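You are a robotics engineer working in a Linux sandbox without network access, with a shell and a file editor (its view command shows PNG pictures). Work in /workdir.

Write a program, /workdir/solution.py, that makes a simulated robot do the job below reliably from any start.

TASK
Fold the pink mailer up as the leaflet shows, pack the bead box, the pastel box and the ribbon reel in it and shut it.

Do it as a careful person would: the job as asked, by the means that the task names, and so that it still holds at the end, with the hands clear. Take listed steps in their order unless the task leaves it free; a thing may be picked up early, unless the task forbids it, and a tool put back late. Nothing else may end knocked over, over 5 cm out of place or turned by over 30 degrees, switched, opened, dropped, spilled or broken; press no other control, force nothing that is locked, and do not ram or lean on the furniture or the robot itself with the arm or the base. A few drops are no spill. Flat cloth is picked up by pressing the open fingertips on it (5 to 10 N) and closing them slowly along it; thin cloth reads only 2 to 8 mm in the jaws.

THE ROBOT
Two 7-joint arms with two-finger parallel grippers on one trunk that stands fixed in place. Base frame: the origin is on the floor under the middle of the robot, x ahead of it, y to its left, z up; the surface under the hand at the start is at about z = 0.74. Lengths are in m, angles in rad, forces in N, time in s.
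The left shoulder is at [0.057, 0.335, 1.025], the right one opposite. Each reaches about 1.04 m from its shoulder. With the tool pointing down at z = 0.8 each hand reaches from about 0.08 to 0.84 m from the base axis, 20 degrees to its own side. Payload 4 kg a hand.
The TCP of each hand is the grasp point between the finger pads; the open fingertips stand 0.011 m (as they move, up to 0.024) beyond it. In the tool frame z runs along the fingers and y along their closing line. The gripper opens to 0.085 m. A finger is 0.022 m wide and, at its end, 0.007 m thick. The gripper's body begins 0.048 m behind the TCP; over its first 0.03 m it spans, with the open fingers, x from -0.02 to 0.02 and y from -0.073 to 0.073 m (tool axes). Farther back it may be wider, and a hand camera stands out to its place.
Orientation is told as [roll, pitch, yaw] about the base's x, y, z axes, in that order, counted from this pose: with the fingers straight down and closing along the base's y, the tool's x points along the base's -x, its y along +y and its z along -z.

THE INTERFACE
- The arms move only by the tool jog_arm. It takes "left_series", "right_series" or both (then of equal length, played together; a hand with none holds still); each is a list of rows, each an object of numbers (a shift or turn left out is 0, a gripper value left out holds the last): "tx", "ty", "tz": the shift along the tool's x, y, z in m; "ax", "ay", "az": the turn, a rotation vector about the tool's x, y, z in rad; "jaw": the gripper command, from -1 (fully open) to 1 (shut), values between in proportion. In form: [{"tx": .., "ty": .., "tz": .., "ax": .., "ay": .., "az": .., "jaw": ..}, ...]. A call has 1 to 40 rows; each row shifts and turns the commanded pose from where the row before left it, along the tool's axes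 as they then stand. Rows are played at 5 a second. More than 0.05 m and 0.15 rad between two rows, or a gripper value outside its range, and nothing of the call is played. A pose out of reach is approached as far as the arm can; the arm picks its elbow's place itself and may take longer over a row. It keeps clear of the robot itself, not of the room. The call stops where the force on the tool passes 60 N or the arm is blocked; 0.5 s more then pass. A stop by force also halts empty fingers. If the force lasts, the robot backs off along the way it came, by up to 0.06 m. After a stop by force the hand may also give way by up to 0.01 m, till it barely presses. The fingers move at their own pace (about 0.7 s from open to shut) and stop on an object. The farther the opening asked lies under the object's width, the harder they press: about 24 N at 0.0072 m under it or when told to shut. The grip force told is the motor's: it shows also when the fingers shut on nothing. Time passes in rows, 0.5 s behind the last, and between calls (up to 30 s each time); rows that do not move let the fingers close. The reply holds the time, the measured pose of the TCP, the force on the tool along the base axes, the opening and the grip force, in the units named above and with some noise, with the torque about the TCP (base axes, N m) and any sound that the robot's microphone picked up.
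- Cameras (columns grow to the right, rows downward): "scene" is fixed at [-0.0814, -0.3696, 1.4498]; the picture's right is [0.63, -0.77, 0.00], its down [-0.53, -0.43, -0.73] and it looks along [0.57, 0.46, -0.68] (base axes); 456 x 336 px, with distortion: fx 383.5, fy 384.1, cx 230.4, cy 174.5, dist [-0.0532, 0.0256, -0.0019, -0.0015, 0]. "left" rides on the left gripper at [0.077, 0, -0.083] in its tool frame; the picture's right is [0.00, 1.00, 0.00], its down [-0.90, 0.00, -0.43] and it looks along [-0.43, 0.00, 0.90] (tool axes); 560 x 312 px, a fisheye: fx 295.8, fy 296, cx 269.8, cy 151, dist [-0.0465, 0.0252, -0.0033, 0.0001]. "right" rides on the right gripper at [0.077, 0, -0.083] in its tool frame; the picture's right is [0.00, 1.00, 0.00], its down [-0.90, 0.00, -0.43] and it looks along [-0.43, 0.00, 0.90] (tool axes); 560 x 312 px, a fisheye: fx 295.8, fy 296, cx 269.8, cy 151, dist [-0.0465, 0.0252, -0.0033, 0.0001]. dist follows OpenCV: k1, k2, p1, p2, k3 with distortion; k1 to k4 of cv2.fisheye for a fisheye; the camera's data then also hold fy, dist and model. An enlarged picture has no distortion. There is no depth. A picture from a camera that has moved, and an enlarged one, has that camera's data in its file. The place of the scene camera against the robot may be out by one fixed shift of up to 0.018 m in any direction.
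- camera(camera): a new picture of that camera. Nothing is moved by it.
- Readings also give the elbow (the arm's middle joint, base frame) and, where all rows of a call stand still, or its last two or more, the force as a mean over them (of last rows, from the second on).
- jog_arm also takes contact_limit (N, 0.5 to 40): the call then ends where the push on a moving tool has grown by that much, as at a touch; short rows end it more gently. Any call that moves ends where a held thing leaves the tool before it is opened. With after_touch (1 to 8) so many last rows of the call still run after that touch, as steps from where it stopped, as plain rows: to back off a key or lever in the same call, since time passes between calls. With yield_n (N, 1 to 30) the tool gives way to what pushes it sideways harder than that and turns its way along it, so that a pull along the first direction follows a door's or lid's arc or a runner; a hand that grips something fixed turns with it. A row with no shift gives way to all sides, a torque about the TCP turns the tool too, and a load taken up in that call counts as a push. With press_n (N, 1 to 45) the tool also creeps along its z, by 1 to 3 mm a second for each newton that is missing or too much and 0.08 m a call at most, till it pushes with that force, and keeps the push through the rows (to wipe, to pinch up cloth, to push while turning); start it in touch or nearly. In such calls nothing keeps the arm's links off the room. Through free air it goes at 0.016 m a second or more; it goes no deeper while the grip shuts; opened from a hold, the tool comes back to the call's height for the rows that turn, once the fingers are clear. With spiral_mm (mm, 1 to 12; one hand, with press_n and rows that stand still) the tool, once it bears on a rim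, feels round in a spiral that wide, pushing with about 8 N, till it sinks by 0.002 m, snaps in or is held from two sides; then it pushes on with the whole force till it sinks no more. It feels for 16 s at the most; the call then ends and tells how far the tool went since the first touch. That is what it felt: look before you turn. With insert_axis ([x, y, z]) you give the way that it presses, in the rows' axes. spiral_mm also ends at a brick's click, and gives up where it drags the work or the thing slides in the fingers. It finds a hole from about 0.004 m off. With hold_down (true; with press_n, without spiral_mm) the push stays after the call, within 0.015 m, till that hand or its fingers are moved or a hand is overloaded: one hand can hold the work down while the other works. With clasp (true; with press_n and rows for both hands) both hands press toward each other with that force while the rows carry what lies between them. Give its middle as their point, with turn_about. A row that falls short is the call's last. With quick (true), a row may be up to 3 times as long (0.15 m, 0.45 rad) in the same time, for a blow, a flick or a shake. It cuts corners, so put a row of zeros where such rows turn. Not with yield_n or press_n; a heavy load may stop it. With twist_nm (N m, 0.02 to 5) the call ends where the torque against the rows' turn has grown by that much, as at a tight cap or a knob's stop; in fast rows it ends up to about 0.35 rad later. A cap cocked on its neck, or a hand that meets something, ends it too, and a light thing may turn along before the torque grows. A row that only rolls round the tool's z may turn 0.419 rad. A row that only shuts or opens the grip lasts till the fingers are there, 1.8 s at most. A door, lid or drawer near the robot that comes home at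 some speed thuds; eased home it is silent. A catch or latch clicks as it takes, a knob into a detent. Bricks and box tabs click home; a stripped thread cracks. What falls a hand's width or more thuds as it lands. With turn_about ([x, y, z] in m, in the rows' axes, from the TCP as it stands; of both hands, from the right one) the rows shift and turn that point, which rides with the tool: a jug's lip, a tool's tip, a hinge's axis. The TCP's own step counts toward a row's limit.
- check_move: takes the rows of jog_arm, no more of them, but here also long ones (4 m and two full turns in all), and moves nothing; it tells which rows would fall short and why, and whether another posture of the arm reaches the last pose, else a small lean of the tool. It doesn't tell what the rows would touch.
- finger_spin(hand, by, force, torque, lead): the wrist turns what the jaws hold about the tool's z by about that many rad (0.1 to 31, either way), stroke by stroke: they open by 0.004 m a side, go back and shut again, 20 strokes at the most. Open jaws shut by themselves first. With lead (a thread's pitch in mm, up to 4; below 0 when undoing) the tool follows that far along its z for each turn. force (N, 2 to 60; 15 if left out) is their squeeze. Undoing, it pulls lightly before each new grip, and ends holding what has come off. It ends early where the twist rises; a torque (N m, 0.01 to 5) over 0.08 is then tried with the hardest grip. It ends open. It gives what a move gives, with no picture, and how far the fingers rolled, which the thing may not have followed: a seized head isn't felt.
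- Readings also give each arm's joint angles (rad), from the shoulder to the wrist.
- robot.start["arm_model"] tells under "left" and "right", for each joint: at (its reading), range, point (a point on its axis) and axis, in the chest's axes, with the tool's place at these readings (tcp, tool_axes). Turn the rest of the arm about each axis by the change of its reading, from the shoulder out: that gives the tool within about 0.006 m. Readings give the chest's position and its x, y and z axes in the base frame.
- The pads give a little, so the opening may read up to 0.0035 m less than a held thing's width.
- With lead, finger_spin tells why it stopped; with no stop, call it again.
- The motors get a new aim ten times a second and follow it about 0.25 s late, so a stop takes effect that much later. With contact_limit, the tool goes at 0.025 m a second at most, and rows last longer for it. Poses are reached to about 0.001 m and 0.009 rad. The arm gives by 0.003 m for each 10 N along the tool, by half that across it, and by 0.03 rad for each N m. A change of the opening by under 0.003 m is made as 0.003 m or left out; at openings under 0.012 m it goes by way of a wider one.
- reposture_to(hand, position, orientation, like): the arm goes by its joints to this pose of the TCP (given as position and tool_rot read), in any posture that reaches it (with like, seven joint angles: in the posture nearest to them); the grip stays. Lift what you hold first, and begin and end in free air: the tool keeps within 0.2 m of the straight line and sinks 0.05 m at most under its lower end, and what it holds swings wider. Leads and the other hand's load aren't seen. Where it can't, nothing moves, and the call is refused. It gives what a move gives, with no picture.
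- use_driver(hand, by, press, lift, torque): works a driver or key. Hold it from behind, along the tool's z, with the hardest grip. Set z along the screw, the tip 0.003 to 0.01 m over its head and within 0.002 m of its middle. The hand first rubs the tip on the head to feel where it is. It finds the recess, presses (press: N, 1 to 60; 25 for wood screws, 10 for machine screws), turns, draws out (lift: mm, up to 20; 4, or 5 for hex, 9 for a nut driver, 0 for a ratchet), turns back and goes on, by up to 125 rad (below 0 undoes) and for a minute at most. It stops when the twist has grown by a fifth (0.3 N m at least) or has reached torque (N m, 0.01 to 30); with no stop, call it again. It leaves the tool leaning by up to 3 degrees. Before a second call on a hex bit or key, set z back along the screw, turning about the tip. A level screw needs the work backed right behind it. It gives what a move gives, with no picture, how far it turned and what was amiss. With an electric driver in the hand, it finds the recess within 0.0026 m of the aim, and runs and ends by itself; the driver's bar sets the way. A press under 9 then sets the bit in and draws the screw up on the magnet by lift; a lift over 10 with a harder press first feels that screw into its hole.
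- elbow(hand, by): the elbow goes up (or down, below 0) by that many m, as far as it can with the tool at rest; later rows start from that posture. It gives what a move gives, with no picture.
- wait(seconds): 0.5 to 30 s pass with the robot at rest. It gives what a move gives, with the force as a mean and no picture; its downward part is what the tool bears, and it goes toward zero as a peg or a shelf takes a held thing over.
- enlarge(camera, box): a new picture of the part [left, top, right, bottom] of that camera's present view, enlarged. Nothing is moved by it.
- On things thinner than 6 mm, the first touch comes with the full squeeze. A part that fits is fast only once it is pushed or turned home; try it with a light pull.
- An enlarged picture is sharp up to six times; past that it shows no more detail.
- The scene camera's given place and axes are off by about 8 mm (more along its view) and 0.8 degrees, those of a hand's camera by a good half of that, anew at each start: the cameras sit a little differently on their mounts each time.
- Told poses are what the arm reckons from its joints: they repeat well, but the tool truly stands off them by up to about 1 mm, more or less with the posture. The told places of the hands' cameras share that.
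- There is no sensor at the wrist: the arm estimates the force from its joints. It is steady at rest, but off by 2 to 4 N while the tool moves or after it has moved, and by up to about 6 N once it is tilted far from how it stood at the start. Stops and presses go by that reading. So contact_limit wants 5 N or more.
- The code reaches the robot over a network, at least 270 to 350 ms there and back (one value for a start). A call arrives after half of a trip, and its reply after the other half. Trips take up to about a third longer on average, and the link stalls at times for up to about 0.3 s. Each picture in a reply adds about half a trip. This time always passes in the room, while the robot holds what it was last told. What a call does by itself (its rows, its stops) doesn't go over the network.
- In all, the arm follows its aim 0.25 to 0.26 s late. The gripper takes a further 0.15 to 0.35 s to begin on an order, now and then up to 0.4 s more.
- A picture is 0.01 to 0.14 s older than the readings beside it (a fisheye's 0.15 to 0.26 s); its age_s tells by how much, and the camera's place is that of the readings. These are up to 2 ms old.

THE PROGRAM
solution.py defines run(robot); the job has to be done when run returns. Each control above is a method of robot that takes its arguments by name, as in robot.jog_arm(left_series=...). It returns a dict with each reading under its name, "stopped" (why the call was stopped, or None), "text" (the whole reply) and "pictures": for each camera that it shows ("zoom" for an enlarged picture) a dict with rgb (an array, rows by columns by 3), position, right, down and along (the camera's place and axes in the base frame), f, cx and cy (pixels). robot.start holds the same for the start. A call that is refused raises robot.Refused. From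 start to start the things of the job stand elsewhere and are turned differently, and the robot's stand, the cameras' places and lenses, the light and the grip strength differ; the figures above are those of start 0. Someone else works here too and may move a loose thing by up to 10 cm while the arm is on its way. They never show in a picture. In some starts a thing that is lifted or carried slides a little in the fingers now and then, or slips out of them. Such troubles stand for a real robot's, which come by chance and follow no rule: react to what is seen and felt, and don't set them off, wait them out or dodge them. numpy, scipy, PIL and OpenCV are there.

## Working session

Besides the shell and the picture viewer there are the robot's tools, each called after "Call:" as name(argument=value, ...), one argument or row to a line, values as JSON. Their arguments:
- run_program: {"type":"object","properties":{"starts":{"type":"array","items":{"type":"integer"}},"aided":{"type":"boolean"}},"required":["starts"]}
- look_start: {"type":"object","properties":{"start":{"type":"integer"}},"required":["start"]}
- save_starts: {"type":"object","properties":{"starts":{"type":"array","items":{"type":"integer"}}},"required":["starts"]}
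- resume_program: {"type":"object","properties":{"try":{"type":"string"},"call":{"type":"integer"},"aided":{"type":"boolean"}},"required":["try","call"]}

Start 0 reads:
clock: 0.0
left_position: [0.4689, 0.2741, 1.0722]
left_tool_rot: [0.002, 0.0, 0.002]
left_force: [0.0, 0.0, 0.0]
left_torque: [0.0, 0.0, 0.0]
left_finger_gap: 0.0851
left_gripper_force: 0.0
left_joint angles: [-0.543, 0.403, -1.009, 1.463, 0.34, 1.463, 2.674]
left_elbow: [0.1928, 0.42, 1.4142]
right_position: [0.5162, -0.1696, 1.0014]
right_tool_rot: [0.002, -0.002, 0.0]
right_force: [0.0, 0.0, 0.0]
right_torque: [0.0, 0.0, 0.0]
right_finger_gap: 0.0851
right_gripper_force: 0.1
right_joint angles: [-0.141, 0.576, -0.812, 1.401, 0.417, 1.339, 2.457]
right_elbow: [0.282, -0.3691, 1.3799]
chest position: [0.0002, 0.0, 1.025]
chest axes: [[1.0, 0.0004, 0.0], [-0.0004, 1.0, 0.0], [0.0, 0.0, 1.0]]
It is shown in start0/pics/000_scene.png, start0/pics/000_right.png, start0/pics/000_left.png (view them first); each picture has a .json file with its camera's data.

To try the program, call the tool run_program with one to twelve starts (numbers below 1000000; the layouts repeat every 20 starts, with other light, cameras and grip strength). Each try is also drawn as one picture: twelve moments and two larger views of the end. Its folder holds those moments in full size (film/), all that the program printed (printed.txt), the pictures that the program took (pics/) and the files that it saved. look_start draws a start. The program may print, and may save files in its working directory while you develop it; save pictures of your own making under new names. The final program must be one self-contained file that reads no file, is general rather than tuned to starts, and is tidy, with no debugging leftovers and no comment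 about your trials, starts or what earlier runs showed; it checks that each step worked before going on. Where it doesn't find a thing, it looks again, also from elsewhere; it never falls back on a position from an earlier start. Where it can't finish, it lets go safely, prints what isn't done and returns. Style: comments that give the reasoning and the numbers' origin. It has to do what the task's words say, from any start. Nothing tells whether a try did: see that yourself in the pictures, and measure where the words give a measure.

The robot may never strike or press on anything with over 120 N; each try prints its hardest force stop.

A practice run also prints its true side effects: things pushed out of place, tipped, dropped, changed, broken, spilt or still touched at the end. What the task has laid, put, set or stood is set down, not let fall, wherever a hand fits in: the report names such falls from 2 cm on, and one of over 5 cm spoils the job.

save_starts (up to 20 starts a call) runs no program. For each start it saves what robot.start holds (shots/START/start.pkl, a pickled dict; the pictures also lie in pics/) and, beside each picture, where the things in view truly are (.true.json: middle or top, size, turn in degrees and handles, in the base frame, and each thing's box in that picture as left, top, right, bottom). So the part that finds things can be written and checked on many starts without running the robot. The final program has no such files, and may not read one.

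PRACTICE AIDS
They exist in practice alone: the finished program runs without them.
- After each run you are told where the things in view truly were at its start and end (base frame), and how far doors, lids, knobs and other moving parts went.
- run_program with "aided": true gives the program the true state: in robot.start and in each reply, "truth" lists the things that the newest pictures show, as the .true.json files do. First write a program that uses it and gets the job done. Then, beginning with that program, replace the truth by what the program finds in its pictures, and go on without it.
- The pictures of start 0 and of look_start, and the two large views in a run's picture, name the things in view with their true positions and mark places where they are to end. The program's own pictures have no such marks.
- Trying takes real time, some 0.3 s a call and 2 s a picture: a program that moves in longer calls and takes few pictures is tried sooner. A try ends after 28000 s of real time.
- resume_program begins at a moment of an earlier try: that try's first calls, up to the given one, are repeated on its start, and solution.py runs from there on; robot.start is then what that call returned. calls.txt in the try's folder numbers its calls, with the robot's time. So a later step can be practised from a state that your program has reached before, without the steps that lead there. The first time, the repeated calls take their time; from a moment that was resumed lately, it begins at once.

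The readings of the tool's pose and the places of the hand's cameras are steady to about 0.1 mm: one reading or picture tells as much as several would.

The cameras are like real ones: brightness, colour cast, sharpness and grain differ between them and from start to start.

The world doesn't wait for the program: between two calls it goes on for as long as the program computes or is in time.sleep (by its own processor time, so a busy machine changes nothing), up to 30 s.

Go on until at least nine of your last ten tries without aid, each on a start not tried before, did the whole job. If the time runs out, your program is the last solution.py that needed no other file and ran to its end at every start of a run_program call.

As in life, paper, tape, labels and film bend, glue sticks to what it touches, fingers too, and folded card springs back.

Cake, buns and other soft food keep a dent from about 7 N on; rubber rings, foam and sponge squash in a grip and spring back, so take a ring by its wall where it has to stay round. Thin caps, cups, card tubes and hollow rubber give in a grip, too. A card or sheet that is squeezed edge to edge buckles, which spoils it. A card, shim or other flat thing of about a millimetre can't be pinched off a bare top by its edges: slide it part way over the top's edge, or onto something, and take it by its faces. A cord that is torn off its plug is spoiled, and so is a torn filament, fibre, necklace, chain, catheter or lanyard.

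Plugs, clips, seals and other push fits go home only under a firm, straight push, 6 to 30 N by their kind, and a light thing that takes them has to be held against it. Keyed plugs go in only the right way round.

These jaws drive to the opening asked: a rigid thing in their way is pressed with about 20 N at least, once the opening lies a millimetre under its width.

```bash
cd /workdir; ls -laR . | head -50; cat start0/pics/*.json; nproc; free -g; python3 -c "import cv2, scipy, numpy; print(cv2.__version__, scipy.__version__, numpy.__version__)"
```

```text
.:
total 16
drwxr-xr-x  4 agent agent 4096 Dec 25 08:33 .
drwxr-xr-x 22 root  root  4096 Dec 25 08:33 ..
drwxr-xr-x  2 agent agent 4096 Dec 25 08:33 pics
drwxr-xr-x  3 agent agent 4096 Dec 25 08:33 start0

./pics:
total 8
drwxr-xr-x 2 agent agent 4096 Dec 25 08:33 .
drwxr-xr-x 4 agent agent 4096 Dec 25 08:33 ..

./start0:
total 12
drwxr-xr-x 3 agent agent 4096 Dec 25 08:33 .
drwxr-xr-x 4 agent agent 4096 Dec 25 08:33 ..
drwxr-xr-x 2 agent agent 4096 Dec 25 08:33 pics

./start0/pics:
total 808
drwxr-xr-x 2 agent agent   4096 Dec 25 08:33 .
drwxr-xr-x 3 agent agent   4096 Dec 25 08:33 ..
-rw-r--r-- 1 agent agent    272 Jan  1  1970 000_left.json
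-rw-r--r-- 1 agent agent 268286 Jan  1  1970 000_left.png
-rw-r--r-- 1 agent agent    272 Jan  1  1970 000_right.json
-rw-r--r-- 1 agent agent 262264 Jan  1  1970 000_right.png
-rw-r--r-- 1 agent agent    277 Jan  1  1970 000_scene.json
-rw-r--r-- 1 agent agent 268569 Jan  1  1970 000_scene.png
{"position": [0.3925, 0.2738, 1.1548], "right": [-0.0019, 1.0, 0.0019], "down": [0.9029, 0.0009, 0.4299], "along": [0.4299, 0.0025, -0.9029], "f": 295.8, "cx": 269.8, "cy": 151.0, "fy": 296.0, "dist": [-0.0465, 0.0252, -0.0033, 0.0001], "model": "fisheye", "age_s": 0.228}{"position": [0.4396, -0.17, 1.0842], "right": [-0.0004, 1.0, 0.0015], "down": [0.9023, -0.0003, 0.4312], "along": [0.4312, 0.0014, -0.9023], "f": 295.8, "cx": 269.8, "cy": 151.0, "fy": 296.0, "dist": [-0.0465, 0.0252, -0.0033, 0.0001], "model": "fisheye", "age_s": 0.225}{"position": [-0.0814, -0.3696, 1.4498], "right": [0.6332, -0.774, 0.0], "down": [-0.5278, -0.4319, -0.7314], "along": [0.566, 0.4631, -0.682], "f": 383.5, "cx": 230.4, "cy": 174.5, "fy": 384.1, "dist": [-0.0532, 0.0256, -0.0019, -0.0015, 0], "model": "radial", "age_s": 0.135}2
               total        used        free      shared  buff/cache   available
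Mem:               3           0           3           0           0           3
Swap:              0           0           0
4.12.0 1.16.1 2.3.5
```

View /workdir/start0/pics/000_scene.png

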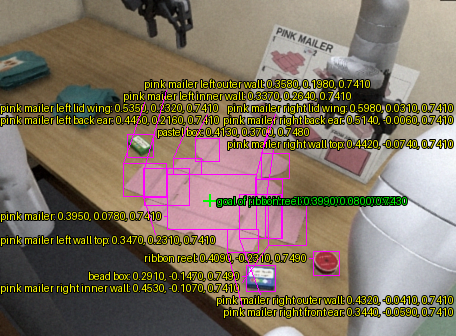

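View /workdir/start0/pics/000_right.png

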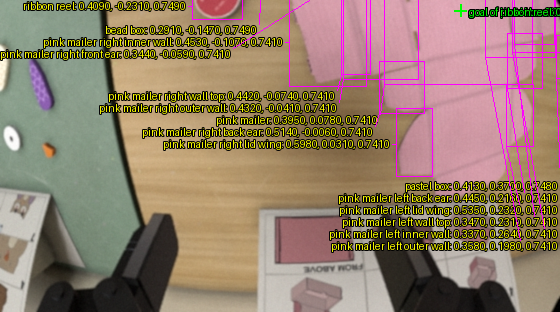

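View /workdir/start0/pics/000_left.png

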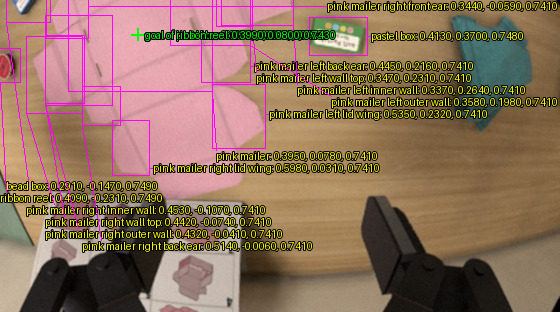

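Call:
save_starts(
  starts=[0,1,2,3,4,5,6,7,8,9,10,11,12,13,14,15,16,17,18,19],
)

```text
shots/0: start.pkl, pics/000_scene.true.json, pics/000_right.true.json, pics/000_left.true.json
shots/1: start.pkl, pics/000_scene.true.json, pics/000_right.true.json, pics/000_left.true.json
shots/2: start.pkl, pics/000_scene.true.json, pics/000_right.true.json, pics/000_left.true.json
shots/3: start.pkl, pics/000_scene.true.json, pics/000_right.true.json, pics/000_left.true.json
shots/4: start.pkl, pics/000_scene.true.json, pics/000_right.true.json, pics/000_left.true.json
shots/5: start.pkl, pics/000_scene.true.json, pics/000_right.true.json, pics/000_left.true.json
shots/6: start.pkl, pics/000_scene.true.json, pics/000_right.true.json, pics/000_left.true.json
shots/7: start.pkl, pics/000_scene.true.json, pics/000_right.true.json, pics/000_left.true.json
shots/8: start.pkl, pics/000_scene.true.json, pics/000_right.true.json, pics/000_left.true.json
shots/9: start.pkl, pics/000_scene.true.json, pics/000_right.true.json, pics/000_left.true.json
shots/10: start.pkl, pics/000_scene.true.json, pics/000_right.true.json, pics/000_left.true.json
shots/11: start.pkl, pics/000_scene.true.json, pics/000_right.true.json, pics/000_left.true.json
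shots/12: start.pkl, pics/000_scene.true.json, pics/000_right.true.json, pics/000_left.true.json
shots/13: start.pkl, pics/000_scene.true.json, pics/000_right.true.json, pics/000_left.true.json
shots/14: start.pkl, pics/000_scene.true.json, pics/000_right.true.json, pics/000_left.true.json
shots/15: start.pkl, pics/000_scene.true.json, pics/000_right.true.json, pics/000_left.true.json
shots/16: start.pkl, pics/000_scene.true.json, pics/000_right.true.json, pics/000_left.true.json
shots/17: start.pkl, pics/000_scene.true.json, pics/000_right.true.json, pics/000_left.true.json
shots/18: start.pkl, pics/000_scene.true.json, pics/000_right.true.json, pics/000_left.true.json
shots/19: start.pkl, pics/000_scene.true.json, pics/000_right.true.json, pics/000_left.true.json
```

```bash
cd /workdir; ls -R shots | head -40; cat shots/0/pics/*scene*.true.json; python3 -c "
import pickle
s=pickle.load(open('shots/0/start.pkl','rb'))
for k,v in s.items():
    if k!='pictures': print(k, v)
print({k:{a:(b if a!='rgb' else b.shape) for a,b in v.items()} for k,v in s['pictures'].items()})
"
```

```text
shots:
0
1
10
11
12
13
14
15
16
17
18
19
2
3
4
5
6
7
8
9

shots/0:
pics
start.pkl

shots/0/pics:
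000_left.json
000_left.png
000_left.true.json
000_right.json
000_right.png
000_right.true.json
000_scene.json
000_scene.png
000_scene.true.json

shots/1:
pics
start.pkl
{"time_s": 0.0, "things": [{"name": "pink mailer", "centre": [0.395, 0.078, 0.741], "size": [0.186, 0.118, 0.003], "yaw": -73.0, "tilt": 0, "foot_top_z": [0.74, 0.743], "box": [167, 174, 256, 229]}, {"name": "bead box", "centre": [0.291, -0.147, 0.749], "size": [0.056, 0.042, 0.018], "yaw": -56.0, "tilt": 0, "foot_top_z": [0.74, 0.758], "box": [246, 265, 275, 291]}, {"name": "pink mailer inside", "top": [0.399, 0.08, 0.743], "size": [0.142, 0.091], "yaw": -73.0}, {"name": "pastel box", "centre": [0.413, 0.37, 0.748], "size": [0.07, 0.04, 0.017], "yaw": -97.0, "tilt": 0, "foot_top_z": [0.74, 0.757], "box": [127, 134, 153, 157]}, {"name": "ribbon reel", "centre": [0.409, -0.231, 0.749], "size": [0.05, 0.05, 0.018], "yaw": 136.0, "tilt": 0, "foot_top_z": [0.74, 0.758], "box": [313, 251, 339, 275]}, {"name": "pink mailer right inner wall", "centre": [0.453, -0.107, 0.741], "handles": [[0.459, -0.129, 0.741]], "moves": "turns", "axis": [-0.95, -0.3, 0.0], "pivot": [0.443, -0.077, 0.741], "now": 0.0, "shut_open": [90.0, 0.0], "box": [268, 203, 306, 245]}, {"name": "pink mailer right wall top", "centre": [0.442, -0.074, 0.741], "moves": "turns", "axis": [-0.95, -0.3, 0.0], "pivot": [0.441, -0.071, 0.741], "now": 0.0, "shut_open": [90.0, 0.0], "box": [265, 203, 282, 238]}, {"name": "pink mailer right outer wall", "centre": [0.432, -0.041, 0.741], "moves": "turns", "axis": [-0.95, -0.3, 0.0], "pivot": [0.423, -0.011, 0.741], "now": -0.0, "shut_open": [90.0, 0.0], "box": [239, 194, 281, 238]}, {"name": "pink mailer right back ear", "centre": [0.514, -0.006, 0.741], "handles": [[0.517, -0.027, 0.741]], "moves": "turns",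 "axis": [-0.95, -0.3, 0.0], "pivot": [0.509, 0.02, 0.741], "now": 0.0, "shut_open": [90.0, 0.0], "box": [255, 179, 282, 199]}, {"name": "pink mailer right front ear", "centre": [0.344, -0.059, 0.741], "handles": [[0.354, -0.078, 0.741]], "moves": "turns", "axis": [-0.95, -0.3, 0.0], "pivot": [0.334, -0.035, 0.741], "now": -0.0, "shut_open": [90.0, 0.0], "box": [227, 229, 258, 252]}, {"name": "pink mailer left back ear", "centre": [0.445, 0.216, 0.741], "handles": [[0.435, 0.234, 0.741]], "moves": "turns", "axis": [0.95, 0.3, 0.0], "pivot": [0.455, 0.191, 0.741], "now": 0.0, "shut_open": [90.0, 0.0], "box": [173, 158, 201, 174]}, {"name": "pink mailer right lid wing", "centre": [0.598, 0.031, 0.741], "handles": [[0.616, 0.013, 0.741]], "moves": "turns", "axis": [-0.95, -0.3, 0.0], "pivot": [0.589, 0.053, 0.741], "now": 0.0, "shut_open": [90.0, 0.0], "box": [261, 153, 289, 178]}, {"name": "pink mailer left lid wing", "centre": [0.535, 0.232, 0.741], "handles": [[0.54, 0.258, 0.741]], "moves": "turns", "axis": [0.95, 0.3, 0.0], "pivot": [0.54, 0.209, 0.741], "now": 0.0, "shut_open": [90.0, 0.0], "box": [195, 138, 219, 161]}, {"name": "pink mailer left wall top", "centre": [0.347, 0.231, 0.741], "moves": "turns", "axis": [0.95, 0.3, 0.0], "pivot": [0.348, 0.228, 0.741], "now": 0.0, "shut_open": [90.0, 0.0], "box": [143, 168, 167, 197]}, {"name": "pink mailer left inner wall", "centre": [0.337, 0.264, 0.741], "handles": [[0.33, 0.286, 0.741]], "moves": "turns", "axis": [0.95, 0.3, 0.0], "pivot": [0.346, 0.234, 0.741], "now": 0.0, "shut_open": [90.0, 0.0], "box": [123, 163, 166, 196]}, {"name": "pink mailer left outer wall", "centre": [0.358, 0.198, 0.741], "moves": "turns", "axis": [0.95, 0.3, 0.0], "pivot": [0.367, 0.167, 0.741], "now": -0.0, "shut_open": [90.0, 0.0], "box":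 [144, 168, 189, 205]}]}stopped None
text clock: 0.0
left_position: [0.4689, 0.2741, 1.0722]
left_tool_rot: [0.002, 0.0, 0.002]
left_force: [0.0, 0.0, 0.0]
left_torque: [0.0, 0.0, 0.0]
left_finger_gap: 0.0851
left_gripper_force: 0.0
left_joint angles: [-0.543, 0.403, -1.009, 1.463, 0.34, 1.463, 2.674]
left_elbow: [0.1928, 0.42, 1.4142]
right_position: [0.5162, -0.1696, 1.0014]
right_tool_rot: [0.002, -0.002, 0.0]
right_force: [0.0, 0.0, 0.0]
right_torque: [0.0, 0.0, 0.0]
right_finger_gap: 0.0851
right_gripper_force: 0.1
right_joint angles: [-0.141, 0.576, -0.812, 1.401, 0.417, 1.339, 2.457]
right_elbow: [0.282, -0.3691, 1.3799]
chest position: [0.0002, 0.0, 1.025]
chest axes: [[1.0, 0.0004, 0.0], [-0.0004, 1.0, 0.0], [0.0, 0.0, 1.0]]
clock 0.0
left_position [0.4689, 0.2741, 1.0722]
left_tool_rot [0.002, 0.0, 0.002]
left_force [0.0, 0.0, 0.0]
left_torque [0.0, 0.0, 0.0]
left_finger_gap 0.0851
left_gripper_force 0.0
left_joint angles [-0.543, 0.403, -1.009, 1.463, 0.34, 1.463, 2.674]
left_elbow [0.1928, 0.42, 1.4142]
right_position [0.5162, -0.1696, 1.0014]
right_tool_rot [0.002, -0.002, 0.0]
right_force [0.0, 0.0, 0.0]
right_torque [0.0, 0.0, 0.0]
right_finger_gap 0.0851
right_gripper_force 0.1
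right_joint angles [-0.141, 0.576, -0.812, 1.401, 0.417, 1.339, 2.457]
right_elbow [0.282, -0.3691, 1.3799]
chest position [0.0002, 0.0, 1.025]
chest axes [[1.0, 0.0004, 0.0], [-0.0004, 1.0, 0.0], [0.0, 0.0, 1.0]]
arm_model {'left': {'at': [-0.54262, 0.40317, -1.00793, 1.46328, 0.34121, 1.46241, 2.67402], 'range': [[-3.05433, 3.05433], [-2.19911, 2.19911], [-3.05433, 3.05433], [0.03491, 2.53073], [-3.05433, 3.05433], [-2.04204, 2.04204], [-3.05433, 3.05433]], 'point': [[0.06, 0.33, -0.1284], [0.0572, 0.3346, 0.0], [0.1246, 0.3827, 0.1935], [0.1928, 0.4198, 0.3891], [0.3754, 0.3213, 0.3685], [0.4694, 0.2738, 0.3569], [0.4692, 0.2739, 0.1894]], 'axis': [[0.0, 0.0, -1.0], [-0.5163, 0.8564, 0.0], [0.336, 0.2026, 0.9198], [0.3907, 0.8586, -0.3318], [0.8881, -0.4464, -0.1094], [0.4492, 0.8934, 0.0008], [-0.0008, 0.0013, -1.0]], 'slides': [False, False, False, False, False, False, False], 'tcp': [0.4691, 0.2741, 0.0474], 'tool_axes': [[-1.0, -0.0017, 0.0008], [-0.0017, 1.0, 0.0013], [-0.0008, 0.0013, -1.0]]}, 'right': {'at': [-0.1405, 0.57631, -0.81105, 1.40167, 0.41783, 1.33867, 2.45777], 'range': [[-3.05433, 3.05433], [-2.19911, 2.19911], [-3.05433, 3.05433], [0.03491, 2.53073], [-3.05433, 3.05433], [-2.04204, 2.04204], [-3.05433, 3.05433]], 'point': [[0.06, -0.33, -0.1284], [0.0592, -0.3353, 0.0], [0.1719, -0.3577, 0.1764], [0.2821, -0.3689, 0.3553], [0.4362, -0.2358, 0.3102], [0.516, -0.1705, 0.2859], [0.5161, -0.1702, 0.1185]], 'axis': [[0.0, 0.0, 1.0], [0.14, 0.9901, 0.0], [-0.5395, 0.0763, -0.8385], [-0.5054, 0.7671, 0.395], [-0.7546, -0.615, 0.2288], [-0.6317, 0.7752, 0.0001], [-0.001, -0.0009, 1.0]], 'slides': [False, False, False, False, False, False, False], 'tcp': [0.5162, -0.1701, -0.0236], 'tool_axes': [[-1.0, 0.0001, -0.001], [0.0001, 1.0, 0.0009], [0.001, 0.0009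, -1.0]]}}
{'scene': {'position': array([-0.0814, -0.3696,  1.4498]), 'right': array([ 0.6332, -0.774 ,  0.    ]), 'down': array([-0.5278, -0.4319, -0.7314]), 'along': array([ 0.566 ,  0.4631, -0.682 ]), 'f': 383.5, 'cx': 230.4, 'cy': 174.5, 'fy': 384.1, 'dist': array([-0.0532,  0.0256, -0.0019, -0.0015,  0.    ]), 'model': 'radial', 'age_s': 0.135, 'rgb': (336, 456, 3)}, 'right': {'position': array([ 0.4396, -0.17  ,  1.0842]), 'right': array([-4.0e-04,  1.0e+00,  1.5e-03]), 'down': array([ 9.023e-01, -3.000e-04,  4.312e-01]), 'along': array([ 0.4312,  0.0014, -0.9023]), 'f': 295.8, 'cx': 269.8, 'cy': 151.0, 'fy': 296.0, 'dist': array([-0.0465,  0.0252, -0.0033,  0.0001]), 'model': 'fisheye', 'age_s': 0.225, 'rgb': (312, 560, 3)}, 'left': {'position': array([0.3925, 0.2738, 1.1548]), 'right': array([-0.0019,  1.    ,  0.0019]), 'down': array([9.029e-01, 9.000e-04, 4.299e-01]), 'along': array([ 0.4299,  0.0025, -0.9029]), 'f': 295.8, 'cx': 269.8, 'cy': 151.0, 'fy': 296.0, 'dist': array([-0.0465,  0.0252, -0.0033,  0.0001]), 'model': 'fisheye', 'age_s': 0.228, 'rgb': (312, 560, 3)}}
```

```bash
cd /workdir; mkdir -p dev; python3 -c "
import pickle, numpy as np, cv2
ims=[]
for i in range(20):
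    s=pickle.load(open(f'shots/{i}/start.pkl','rb'))
    im=s['pictures']['scene']['rgb'][:,:,::-1].copy()
    cv2.putText(im,str(i),(5,20),0,0.7,(0,255,255),2)
    ims.append(im)
    print(i,im.shape,s['pictures']['scene']['position'],s['left_position'],s['right_position'],s['pictures']['left']['rgb'].shape)
for k in range(2):
    a=ims[k*10:k*10+10]+[np.zeros_like(ims[0])]*2
    cv2.imwrite(f'dev/scenes{k}.png',np.vstack([np.hstack(a[j*4:j*4+4]) for j in range(3)]))
"
python3 -c "
import json,glob
for i in range(20):
    th={}
    for f in glob.glob(f'/workdir/shots/{i}/pics/*.true.json'):
        for t in json.load(open(f))['things']: th[t['name']]=t
    print(i,[(n,t.get('centre'),t.get('size'),t.get('yaw')) for n,t in sorted(th.items()) if 'moves' not in t and 'inside' not in n])
    print('    ',len(th))
"
```

```text
0 (336, 456, 3) [-0.0814 -0.3696  1.4498] [0.4689, 0.2741, 1.0722] [0.5162, -0.1696, 1.0014] (312, 560, 3)
1 (336, 456, 3) [ 0.1737 -0.0254  1.683 ] [0.5098, 0.1884, 1.0391] [0.4976, -0.2191, 1.01] (312, 560, 3)
2 (336, 456, 3) [0.1679 0.7519 1.7315] [0.5262, 0.1361, 1.0072] [0.5608, -0.2991, 0.9753] (312, 560, 3)
3 (336, 456, 3) [ 0.0283 -0.4572  1.4848] [0.5193, 0.1598, 1.022] [0.4281, -0.3348, 1.0648] (312, 560, 3)
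4 (336, 456, 3) [ 0.1228 -0.3778  1.537 ] [0.4884, 0.239, 1.0165] [0.5477, -0.3058, 0.9976] (312, 560, 3)
5 (336, 456, 3) [ 0.106  -0.5964  1.4318] [0.5341, 0.1, 0.9746] [0.477, -0.4249, 1.0025] (312, 560, 3)
6 (336, 456, 3) [-0.1069 -1.391   1.663 ] [0.3766, 0.0076, 1.0462] [0.495, -0.3844, 0.9952] (312, 560, 3)
7 (336, 456, 3) [ 0.095  -0.9836  1.4791] [0.5209, 0.1549, 1.0144] [0.4978, -0.2194, 1.0031] (312, 560, 3)
8 (336, 456, 3) [0.2004 0.5558 1.3564] [0.4552, 0.0659, 1.0811] [0.5426, -0.3144, 0.9735] (312, 560, 3)
9 (336, 456, 3) [0.0608 0.0817 1.7365] [0.5073, 0.1961, 1.0247] [0.5203, -0.1593, 0.9779] (312, 560, 3)
10 (336, 456, 3) [ 0.0405 -0.4279  1.5698] [0.5297, 0.1228, 0.9798] [0.4847, -0.246, 0.9925] (312, 560, 3)
11 (336, 456, 3) [0.24   0.6846 1.3589] [0.509, 0.1898, 1.0127] [0.5143, -0.2979, 1.0334] (312, 560, 3)
12 (336, 456, 3) [0.174  0.6455 1.8433] [0.3759, 0.0049, 1.0195] [0.5087, -0.4032, 1.0752] (312, 560, 3)
13 (336, 456, 3) [0.3186 0.6727 1.5551] [0.4779, 0.2587, 1.0153] [0.445, -0.1159, 1.0724] (312, 560, 3)
14 (336, 456, 3) [ 0.1957 -0.5887  1.6006] [0.456, 0.0565, 1.0151] [0.5301, -0.4552, 1.0351] (312, 560, 3)
15 (336, 456, 3) [ 0.1645 -0.6957  1.3624] [0.4479, 0.104, 1.0672] [0.5608, -0.388, 0.9788] (312, 560, 3)
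16 (336, 456, 3) [0.0898 0.3375 1.4657] [0.5379, 0.0769, 0.99] [0.4498, -0.305, 1.0524] (312, 560, 3)
17 (336, 456, 3) [ 0.1853 -0.8663  1.6202] [0.4798, 0.2553, 1.0502] [0.5045, -0.202, 0.9866] (312, 560, 3)
18 (336, 456, 3) [0.3613 0.7254 1.3389] [0.5071, 0.1951, 0.9763] [0.4945, -0.2266, 0.9836] (312, 560, 3)
19 (336, 456, 3) [ 0.1483 -0.692   1.3153] [0.5168, 0.1674, 1.033] [0.4161, -0.1972, 1.0812] (312, 560, 3)
0 [('bead box', [0.291, -0.147, 0.749], [0.056, 0.042, 0.018], -56.0), ('pastel box', [0.413, 0.37, 0.748], [0.07, 0.04, 0.017], -97.0), ('pink mailer', [0.395, 0.078, 0.741], [0.186, 0.118, 0.003], -73.0), ('ribbon reel', [0.409, -0.231, 0.749], [0.05, 0.05, 0.018], 136.0)]
     16
1 [('bead box', [0.488, -0.244, 0.749], [0.056, 0.042, 0.018], -156.0), ('pastel box', [0.445, 0.274, 0.748], [0.07, 0.04, 0.017], -97.0), ('pink mailer', [0.341, 0.018, 0.741], [0.186, 0.118, 0.003], -92.0), ('ribbon reel', [0.58, -0.181, 0.749], [0.05, 0.05, 0.018], 131.0)]
     16
2 [('bead box', [0.516, -0.326, 0.749], [0.056, 0.042, 0.018], 83.0), ('owl wing', [0.538, -0.515, 0.745], [0.028, 0.084, 0.011], -76.0), ('pastel box', [0.51, 0.293, 0.748], [0.07, 0.04, 0.017], 12.0), ('pink mailer', [0.412, -0.027, 0.741], [0.186, 0.118, 0.003], -113.0), ('ribbon reel', [0.436, -0.28, 0.749], [0.05, 0.05, 0.018], -162.0)]
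     16
3 [('bead box', [0.429, -0.339, 0.749], [0.056, 0.042, 0.018], -127.0), ('pastel box', [0.508, 0.242, 0.748], [0.07, 0.04, 0.017], 124.0), ('pink mailer', [0.367, -0.047, 0.741], [0.186, 0.118, 0.003], -91.0), ('ribbon reel', [0.54, -0.253, 0.749], [0.05, 0.05, 0.018], -97.0)]
     16
4 [('bead box', [0.739, -0.185, 0.749], [0.056, 0.042, 0.018], -23.0), ('owl wing', [0.588, -0.465, 0.745], [0.028, 0.084, 0.011], -76.0), ('pastel box', [0.543, 0.345, 0.748], [0.07, 0.04, 0.017], -25.0), ('pink mailer', [0.444, -0.015, 0.741], [0.186, 0.118, 0.003], -67.0), ('ribbon reel', [0.62, -0.25, 0.749], [0.05, 0.05, 0.018], 66.0)]
     16
5 [('bead box', [0.591, -0.332, 0.749], [0.056, 0.042, 0.018], -98.0), ('owl wing', [0.538, -0.615, 0.745], [0.028, 0.084, 0.011], -76.0), ('pastel box', [0.553, 0.197, 0.748], [0.07, 0.04, 0.017], -132.0), ('pink mailer', [0.408, -0.083, 0.741], [0.186, 0.118, 0.003], -93.0), ('ribbon reel', [0.49, -0.357, 0.749], [0.05, 0.05, 0.018], 153.0)]
     16
6 [('bead box', [0.577, -0.339, 0.749], [0.056, 0.042, 0.018], -51.0), ('owl wing', [0.488, -0.615, 0.745], [0.028, 0.084, 0.011], -76.0), ('pastel box', [0.614, 0.185, 0.748], [0.07, 0.04, 0.017], 133.0), ('pink mailer', [0.312, -0.087, 0.741], [0.186, 0.118, 0.003], -97.0), ('ribbon reel', [0.435, -0.324, 0.749], [0.05, 0.05, 0.018], -86.0)]
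     16
7 [('bead box', [0.467, -0.297, 0.749], [0.056, 0.042, 0.018], 166.0), ('pastel box', [0.671, 0.197, 0.748], [0.07, 0.04, 0.017], -154.0), ('pink mailer', [0.489, 0.045, 0.741], [0.186, 0.118, 0.003], -100.0), ('ribbon reel', [0.592, -0.24, 0.749], [0.05, 0.05, 0.018], 47.0)]
     16
8 [('bead box', [0.507, -0.364, 0.749], [0.056, 0.042, 0.018], 115.0), ('pastel box', [0.692, 0.231, 0.748], [0.07, 0.04, 0.017], -44.0), ('pink mailer', [0.481, -0.072, 0.741], [0.186, 0.118, 0.003], -60.0), ('ribbon reel', [0.629, -0.36, 0.749], [0.05, 0.05, 0.018], -29.0)]
     16
9 [('bead box', [0.272, -0.222, 0.749], [0.056, 0.042, 0.018], 44.0), ('mailer leaflet', [0.775, 0.017, 0.873], [0.42, 0.193, 0.265], -88.0), ('pastel box', [0.59, 0.286, 0.748], [0.07, 0.04, 0.017], 124.0), ('pink mailer', [0.453, 0.08, 0.741], [0.186, 0.118, 0.003], 27.0), ('ribbon reel', [0.504, -0.208, 0.749], [0.05, 0.05, 0.018], -17.0)]
     16
10 [('bead box', [0.519, -0.351, 0.749], [0.056, 0.042, 0.018], -100.0), ('mailer leaflet', [0.755, 0.013, 0.873], [0.42, 0.193, 0.265], -85.0), ('pastel box', [0.454, 0.259, 0.748], [0.07, 0.04, 0.017], 110.0), ('pink mailer', [0.412, 0.011, 0.741], [0.186, 0.118, 0.003], -141.0), ('ribbon reel', [0.342, -0.234, 0.749], [0.05, 0.05, 0.018], -81.0)]
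     16
11 [('bead box', [0.427, -0.313, 0.749], [0.056, 0.042, 0.018], 42.0), ('pastel box', [0.556, 0.334, 0.748], [0.07, 0.04, 0.017], -3.0), ('pink mailer', [0.406, 0.041, 0.741], [0.186, 0.118, 0.003], -82.0), ('ribbon reel', [0.589, -0.267, 0.749], [0.05, 0.05, 0.018], 51.0)]
     16
12 [('bead box', [0.599, -0.382, 0.749], [0.056, 0.042, 0.018], 111.0), ('pastel box', [0.595, 0.198, 0.748], [0.07, 0.04, 0.017], -72.0), ('pink mailer', [0.457, -0.172, 0.741], [0.186, 0.118, 0.003], -80.0), ('ribbon reel', [0.381, -0.402, 0.749], [0.05, 0.05, 0.018], 52.0)]
     16
13 [('bead box', [0.329, -0.151, 0.749], [0.056, 0.042, 0.018], -99.0), ('pastel box', [0.459, 0.401, 0.748], [0.07, 0.04, 0.017], -64.0), ('pink mailer', [0.444, 0.067, 0.741], [0.186, 0.118, 0.003], -69.0), ('ribbon reel', [0.422, -0.186, 0.749], [0.05, 0.05, 0.018], 74.0)]
     16
14 [('bead box', [0.663, -0.385, 0.749], [0.056, 0.042, 0.018], -127.0), ('owl wing', [0.538, -0.615, 0.745], [0.028, 0.084, 0.011], -76.0), ('pastel box', [0.498, 0.228, 0.748], [0.07, 0.04, 0.017], 158.0), ('pink mailer', [0.405, -0.157, 0.741], [0.186, 0.118, 0.003], -76.0), ('ribbon reel', [0.369, -0.419, 0.749], [0.05, 0.05, 0.018], -154.0)]
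     16
15 [('bead box', [0.565, -0.234, 0.749], [0.056, 0.042, 0.018], -108.0), ('eye disc', [0.573, -0.675, 0.745], [0.046, 0.045, 0.01], 90.0), ('owl beak', [0.596, -0.581, 0.745], [0.021, 0.026, 0.011], -55.0), ('owl wing', [0.488, -0.565, 0.745], [0.028, 0.084, 0.011], -76.0), ('pastel box', [0.485, 0.323, 0.748], [0.07, 0.04, 0.017], -178.0), ('pink mailer', [0.326, -0.025, 0.741], [0.186, 0.118, 0.003], -97.0), ('ribbon reel', [0.354, -0.315, 0.749], [0.05, 0.05, 0.018], -51.0)]
     16
16 [('bead box', [0.489, -0.344, 0.749], [0.056, 0.042, 0.018], 156.0), ('pastel box', [0.634, 0.151, 0.748], [0.07, 0.04, 0.017], -162.0), ('pink mailer', [0.429, -0.05, 0.741], [0.186, 0.118, 0.003], -101.0), ('ribbon reel', [0.647, -0.283, 0.749], [0.05, 0.05, 0.018], 119.0)]
     16
17 [('bead box', [0.398, -0.196, 0.749], [0.056, 0.042, 0.018], -121.0), ('pastel box', [0.624, 0.271, 0.748], [0.07, 0.04, 0.017], -33.0), ('pink mailer', [0.432, 0.08, 0.741], [0.186, 0.118, 0.003], -122.0), ('ribbon reel', [0.538, -0.208, 0.749], [0.05, 0.05, 0.018], 146.0)]
     16
18 [('bead box', [0.585, -0.259, 0.749], [0.056, 0.042, 0.018], 125.0), ('pastel box', [0.711, 0.324, 0.748], [0.07, 0.04, 0.017], -129.0), ('pink mailer', [0.485, 0.052, 0.741], [0.186, 0.118, 0.003], -63.0), ('ribbon reel', [0.721, -0.139, 0.749], [0.05, 0.05, 0.018], -65.0)]
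     16
19 [('bead box', [0.622, -0.233, 0.749], [0.056, 0.042, 0.018], 69.0), ('pastel box', [0.629, 0.24, 0.748], [0.07, 0.04, 0.017], 63.0), ('pink mailer', [0.339, 0.018, 0.741], [0.186, 0.118, 0.003], -99.0), ('ribbon reel', [0.487, -0.266, 0.749], [0.05, 0.05, 0.018], 142.0)]
     16
```

View /workdir/dev/scenes0.png

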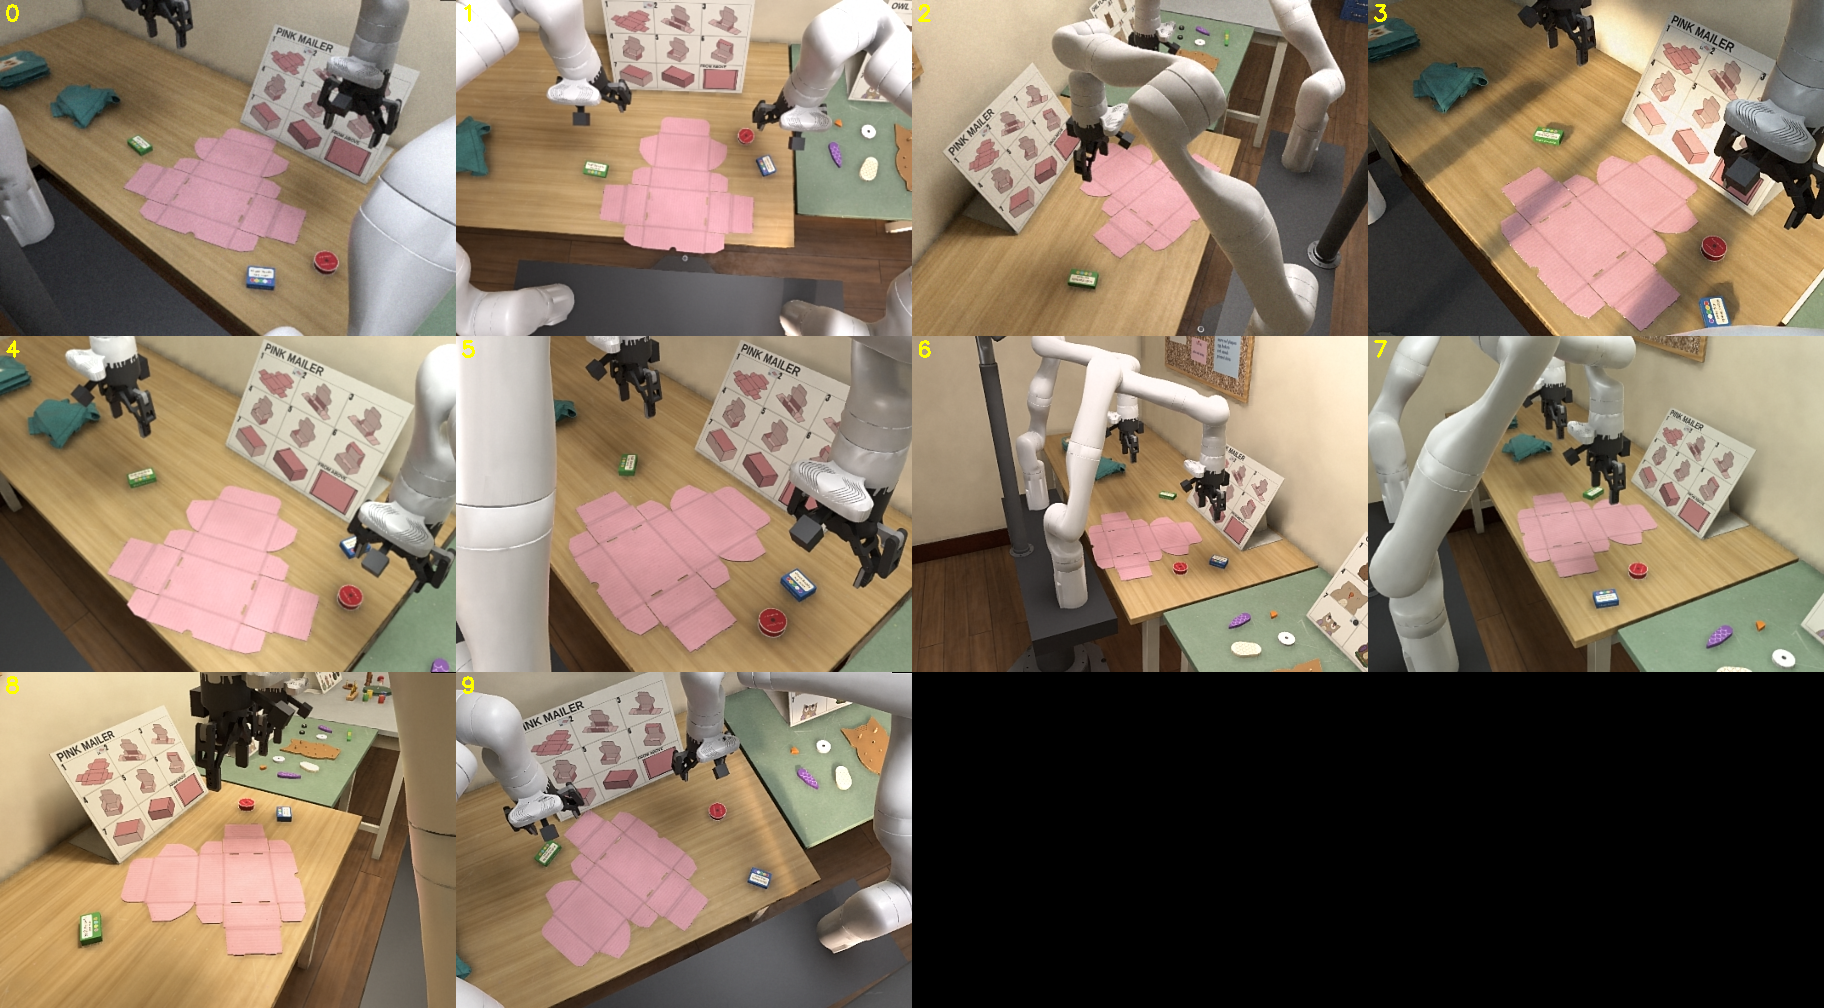

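View /workdir/dev/scenes1.png

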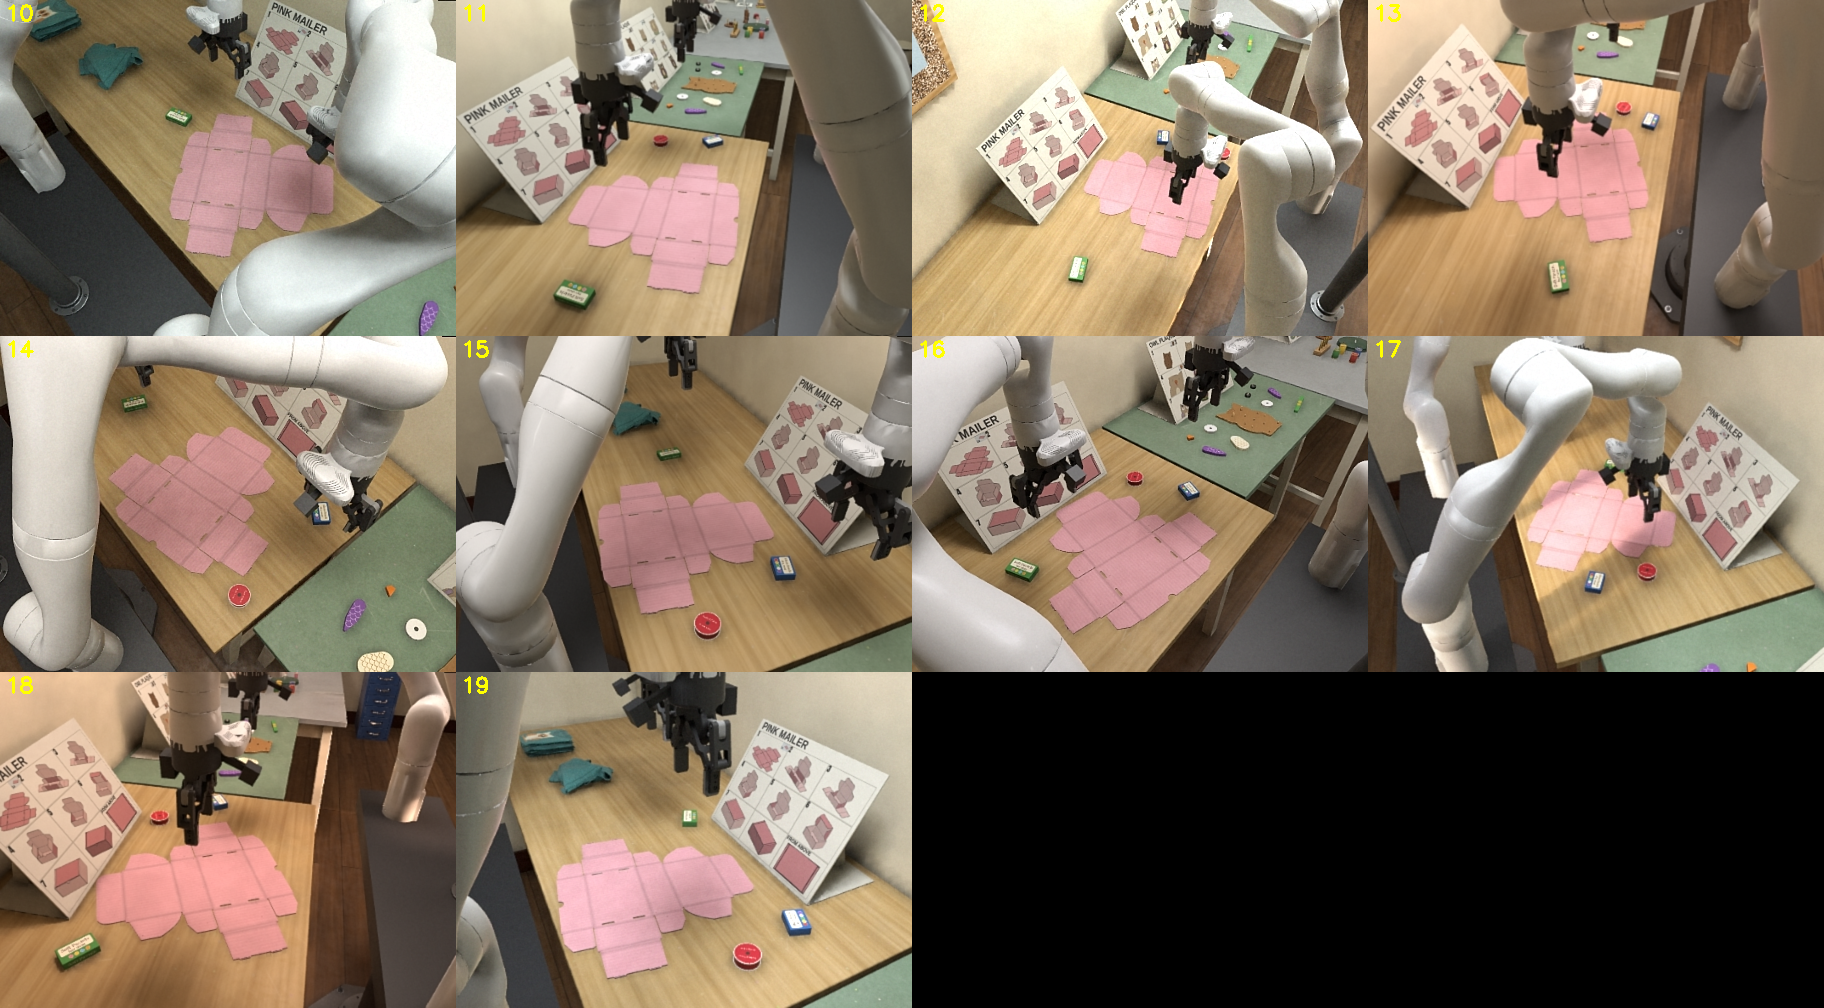

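```bash
cd /workdir; cat > solution.py <<'EOF'
import numpy as np, cv2
def run(robot):
    print(robot.start.get("truth"))
    r = robot.enlarge(camera="scene", box=[255,40,435,235])
    print(r["text"], r["pictures"]["zoom"]["rgb"].shape)
    for b in ([285,55,355,115],[325,70,395,130],[355,85,425,150],[270,95,340,150],[300,110,370,165],[335,125,405,190],[255,125,325,185],[280,140,350,200],[305,160,375,225]):
        r = robot.enlarge(camera="scene", box=b)
    r = robot.enlarge(camera="scene", box=[95,150,305,315])
    r = robot.check_move(left_series=[{"tx":0.1}])
    print(r)
EOF
```

```text
(no output)
```

Call:
run_program(
  starts=[19],
  aided=true,
)

```text
start 19: the program ran to its end; ended at 6 s after 12 calls; force stops 0; side effects: none; picture: runs/002_start19/film.png
truly, at the start (base frame, m): pink mailer middle [0.339, 0.018, 0.741], turned -99.0 degrees; bead box middle [0.622, -0.233, 0.749], turned 69.0 degrees; pink mailer inside top [0.343, 0.017, 0.743], turned -99.0 degrees; pastel box middle [0.629, 0.24, 0.748], turned 63.0 degrees; ribbon reel middle [0.487, -0.266, 0.749], turned 142.0 degrees; pink mailer left lid wing middle [0.534, 0.092, 0.741], turned to 0.0 degrees (shut 90.0, open 0.0); pink mailer left back ear middle [0.446, 0.117, 0.741], turned to 0.0 degrees (shut 90.0, open 0.0); pink mailer left inner wall middle [0.371, 0.209, 0.741], turned to 0.0 degrees (shut 90.0, open 0.0); pink mailer left wall top middle [0.366, 0.175, 0.741], turned to 0.0 degrees (shut 90.0, open 0.0); pink mailer left outer wall middle [0.36, 0.141, 0.741], turned to -0.0 degrees (shut 90.0, open 0.0); pink mailer lid middle [0.516, -0.012, 0.741], turned to -0.0 degrees (shut 90.0, open 0.0); pink mailer back wall middle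 [0.429, 0.003, 0.741], turned to -0.0 degrees (shut 90.0, open 0.0); pink mailer right back ear middle [0.408, -0.112, 0.741], turned to 0.0 degrees (shut 90.0, open 0.0); pink mailer right inner wall middle [0.307, -0.174, 0.741], turned to 0.0 degrees (shut 90.0, open 0.0); pink mailer right lid wing middle [0.5, -0.116, 0.741], turned to 0.0 degrees (shut 90.0, open 0.0); pink mailer right wall top middle [0.313, -0.14, 0.741], turned to 0.0 degrees (shut 90.0, open 0.0)
truly, at the end (base frame, m): pink mailer middle [0.339, 0.018, 0.741], turned -99.0 degrees; bead box middle [0.622, -0.233, 0.749], turned 69.0 degrees; pink mailer inside top [0.343, 0.017, 0.743], turned -99.0 degrees; pastel box middle [0.629, 0.24, 0.748], turned 63.0 degrees; ribbon reel middle [0.487, -0.266, 0.749], turned 142.0 degrees; pink mailer left lid wing middle [0.534, 0.092, 0.741], turned to 0.0 degrees (shut 90.0, open 0.0); pink mailer left back ear middle [0.446, 0.117, 0.741], turned to 0.0 degrees (shut 90.0, open 0.0); pink mailer left wall top middle [0.366, 0.175, 0.741], turned to 0.0 degrees (shut 90.0, open 0.0); pink mailer left inner wall middle [0.371, 0.209, 0.741], turned to 0.0 degrees (shut 90.0, open 0.0); pink mailer left outer wall middle [0.36, 0.141, 0.741], turned to -0.0 degrees (shut 90.0, open 0.0); pink mailer lid middle [0.516, -0.012, 0.741], turned to -0.0 degrees (shut 90.0, open 0.0); pink mailer back wall middle [0.429, 0.003, 0.741], turned to -0.0 degrees (shut 90.0, open 0.0); pink mailer right back ear middle [0.408, -0.112, 0.741], turned to 0.0 degrees (shut 90.0, open 0.0); pink mailer right inner wall middle [0.307, -0.174, 0.741], turned to 0.0 degrees (shut 90.0, open 0.0); pink mailer right lid wing middle [0.5, -0.116, 0.741], turned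 to 0.0 degrees (shut 90.0, open 0.0); pink mailer right wall top middle [0.313, -0.14, 0.741], turned to 0.0 degrees (shut 90.0, open 0.0)
truly, parts that move: pink mailer left lid wing turns from 90 (shut) to 0 (open) degrees: 0 at the start, 0 to 0 on the way, 0 at the end; pink mailer left back ear turns from 90 (shut) to 0 (open) degrees: 0 at the start, 0 to 0 on the way, 0 at the end; pink mailer left inner wall turns from 90 (shut) to 0 (open) degrees: 0 at the start, 0 to 0 on the way, 0 at the end; pink mailer left wall top turns from 90 (shut) to 0 (open) degrees: 0 at the start, 0 to 0 on the way, 0 at the end; pink mailer left outer wall turns from 90 (shut) to 0 (open) degrees: -0 at the start, -0 to -0 on the way, -0 at the end; pink mailer lid turns from 90 (shut) to 0 (open) degrees: -0 at the start, -0 to -0 on the way, -0 at the end; pink mailer back wall turns from 90 (shut) to 0 (open) degrees: -0 at the start, -0 to -0 on the way, -0 at the end; pink mailer right back ear turns from 90 (shut) to 0 (open) degrees: 0 at the start, 0 to 0 on the way, 0 at the end
w': 63.0, 'tilt': 0, 'foot_top_z': [0.74, 0.757]}, {'name': 'ribbon reel', 'centre': [0.487, -0.266, 0.749], 'size': [0.05, 0.05, 0.018], 'yaw': 142.0, 'tilt': 0, 'foot_top_z': [0.74, 0.758]}, {'name': 'pink mailer left lid wing', 'centre': [0.534, 0.092, 0.741], 'handles': [[0.55, 0.112, 0.741]], 'moves': 'turns', 'axis': [0.99, -0.16, 0.0], 'pivot': [0.528, 0.069, 0.741], 'now': 0.0, 'shut_open': [90.0, 0.0]}, {'name': 'pink mailer left back ear', 'centre': [0.446, 0.117, 0.741], 'handles': [[0.446, 0.139, 0.741]], 'moves': 'turns', 'axis': [0.99, -0.16, 0.0], 'pivot': [0.444, 0.091, 0.741], 'now': 0.0, 'shut_open': [90.0, 0.0]}, {'name': 'pink mailer left wall top', 'centre': [0.366, 0.175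, 0.741], 'moves': 'turns', 'axis': [0.99, -0.16, 0.0], 'pivot': [0.365, 0.172, 0.741], 'now': 0.0, 'shut_open': [90.0, 0.0]}, {'name': 'pink mailer left inner wall', 'centre': [0.371, 0.209, 0.741], 'handles': [[0.375, 0.232, 0.741]], 'moves': 'turns', 'axis': [0.99, -0.16, 0.0], 'pivot': [0.366, 0.178, 0.741], 'now': 0.0, 'shut_open': [90.0, 0.0]}, {'name': 'pink mailer left outer wall', 'centre': [0.36, 0.141, 0.741], 'moves': 'turns', 'axis': [0.99, -0.16, 0.0], 'pivot': [0.355, 0.11, 0.741], 'now': -0.0, 'shut_open': [90.0, 0.0]}, {'name': 'pink mailer lid', 'centre': [0.516, -0.012, 0.741], 'moves': 'turns', 'axis': [-0.16, -0.99, 0.0], 'pivot': [0.46, -0.003, 0.741], 'now': -0.0, 'shut_open': [90.0, 0.0]}, {'name': 'pink mailer back wall', 'centre': [0.429, 0.003, 0.741], 'moves': 'turns', 'axis': [-0.16, -0.99, 0.0], 'pivot': [0.397, 0.008, 0.741], 'now': -0.0, 'shut_open': [90.0, 0.0]}, {'name': 'pink mailer right back ear', 'centre': [0.408, -0.112, 0.741], 'handles': [[0.401, -0.131, 0.741]], 'moves': 'turns', 'axis': [-0.99, 0.16, 0.0], 'pivot': [0.414, -0.086, 0.741], 'now': 0.0, 'shut_open': [90.0, 0.0]}, {'name': 'pink mailer right inner wall', 'centre': [0.307, -0.174, 0.741], 'handles': [[0.303, -0.197, 0.741]], 'moves': 'turns', 'axis': [-0.99, 0.16, 0.0], 'pivot': [0.312, -0.143, 0.741], 'now': 0.0, 'shut_open': [90.0, 0.0]}, {'name': 'pink mailer right lid wing', 'centre': [0.5, -0.116, 0.741], 'handles': [[0.508, -0.14, 0.741]], 'moves': 'turns', 'axis': [-0.99, 0.16, 0.0], 'pivot': [0.501, -0.093, 0.741], 'now': 0.0, 'shut_open': [90.0, 0.0]}, {'name': 'pink mailer right wall top', 'centre': [0.313, -0.14, 0.741], 'moves': 'turns', 'axis': [-0.99, 0.16, 0.0], 'pivot': [0.314, -0.137, 0.741], 'now': 0.0, 'shut_open': [90.0, 0.0]}], 'pictures': {}}
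```

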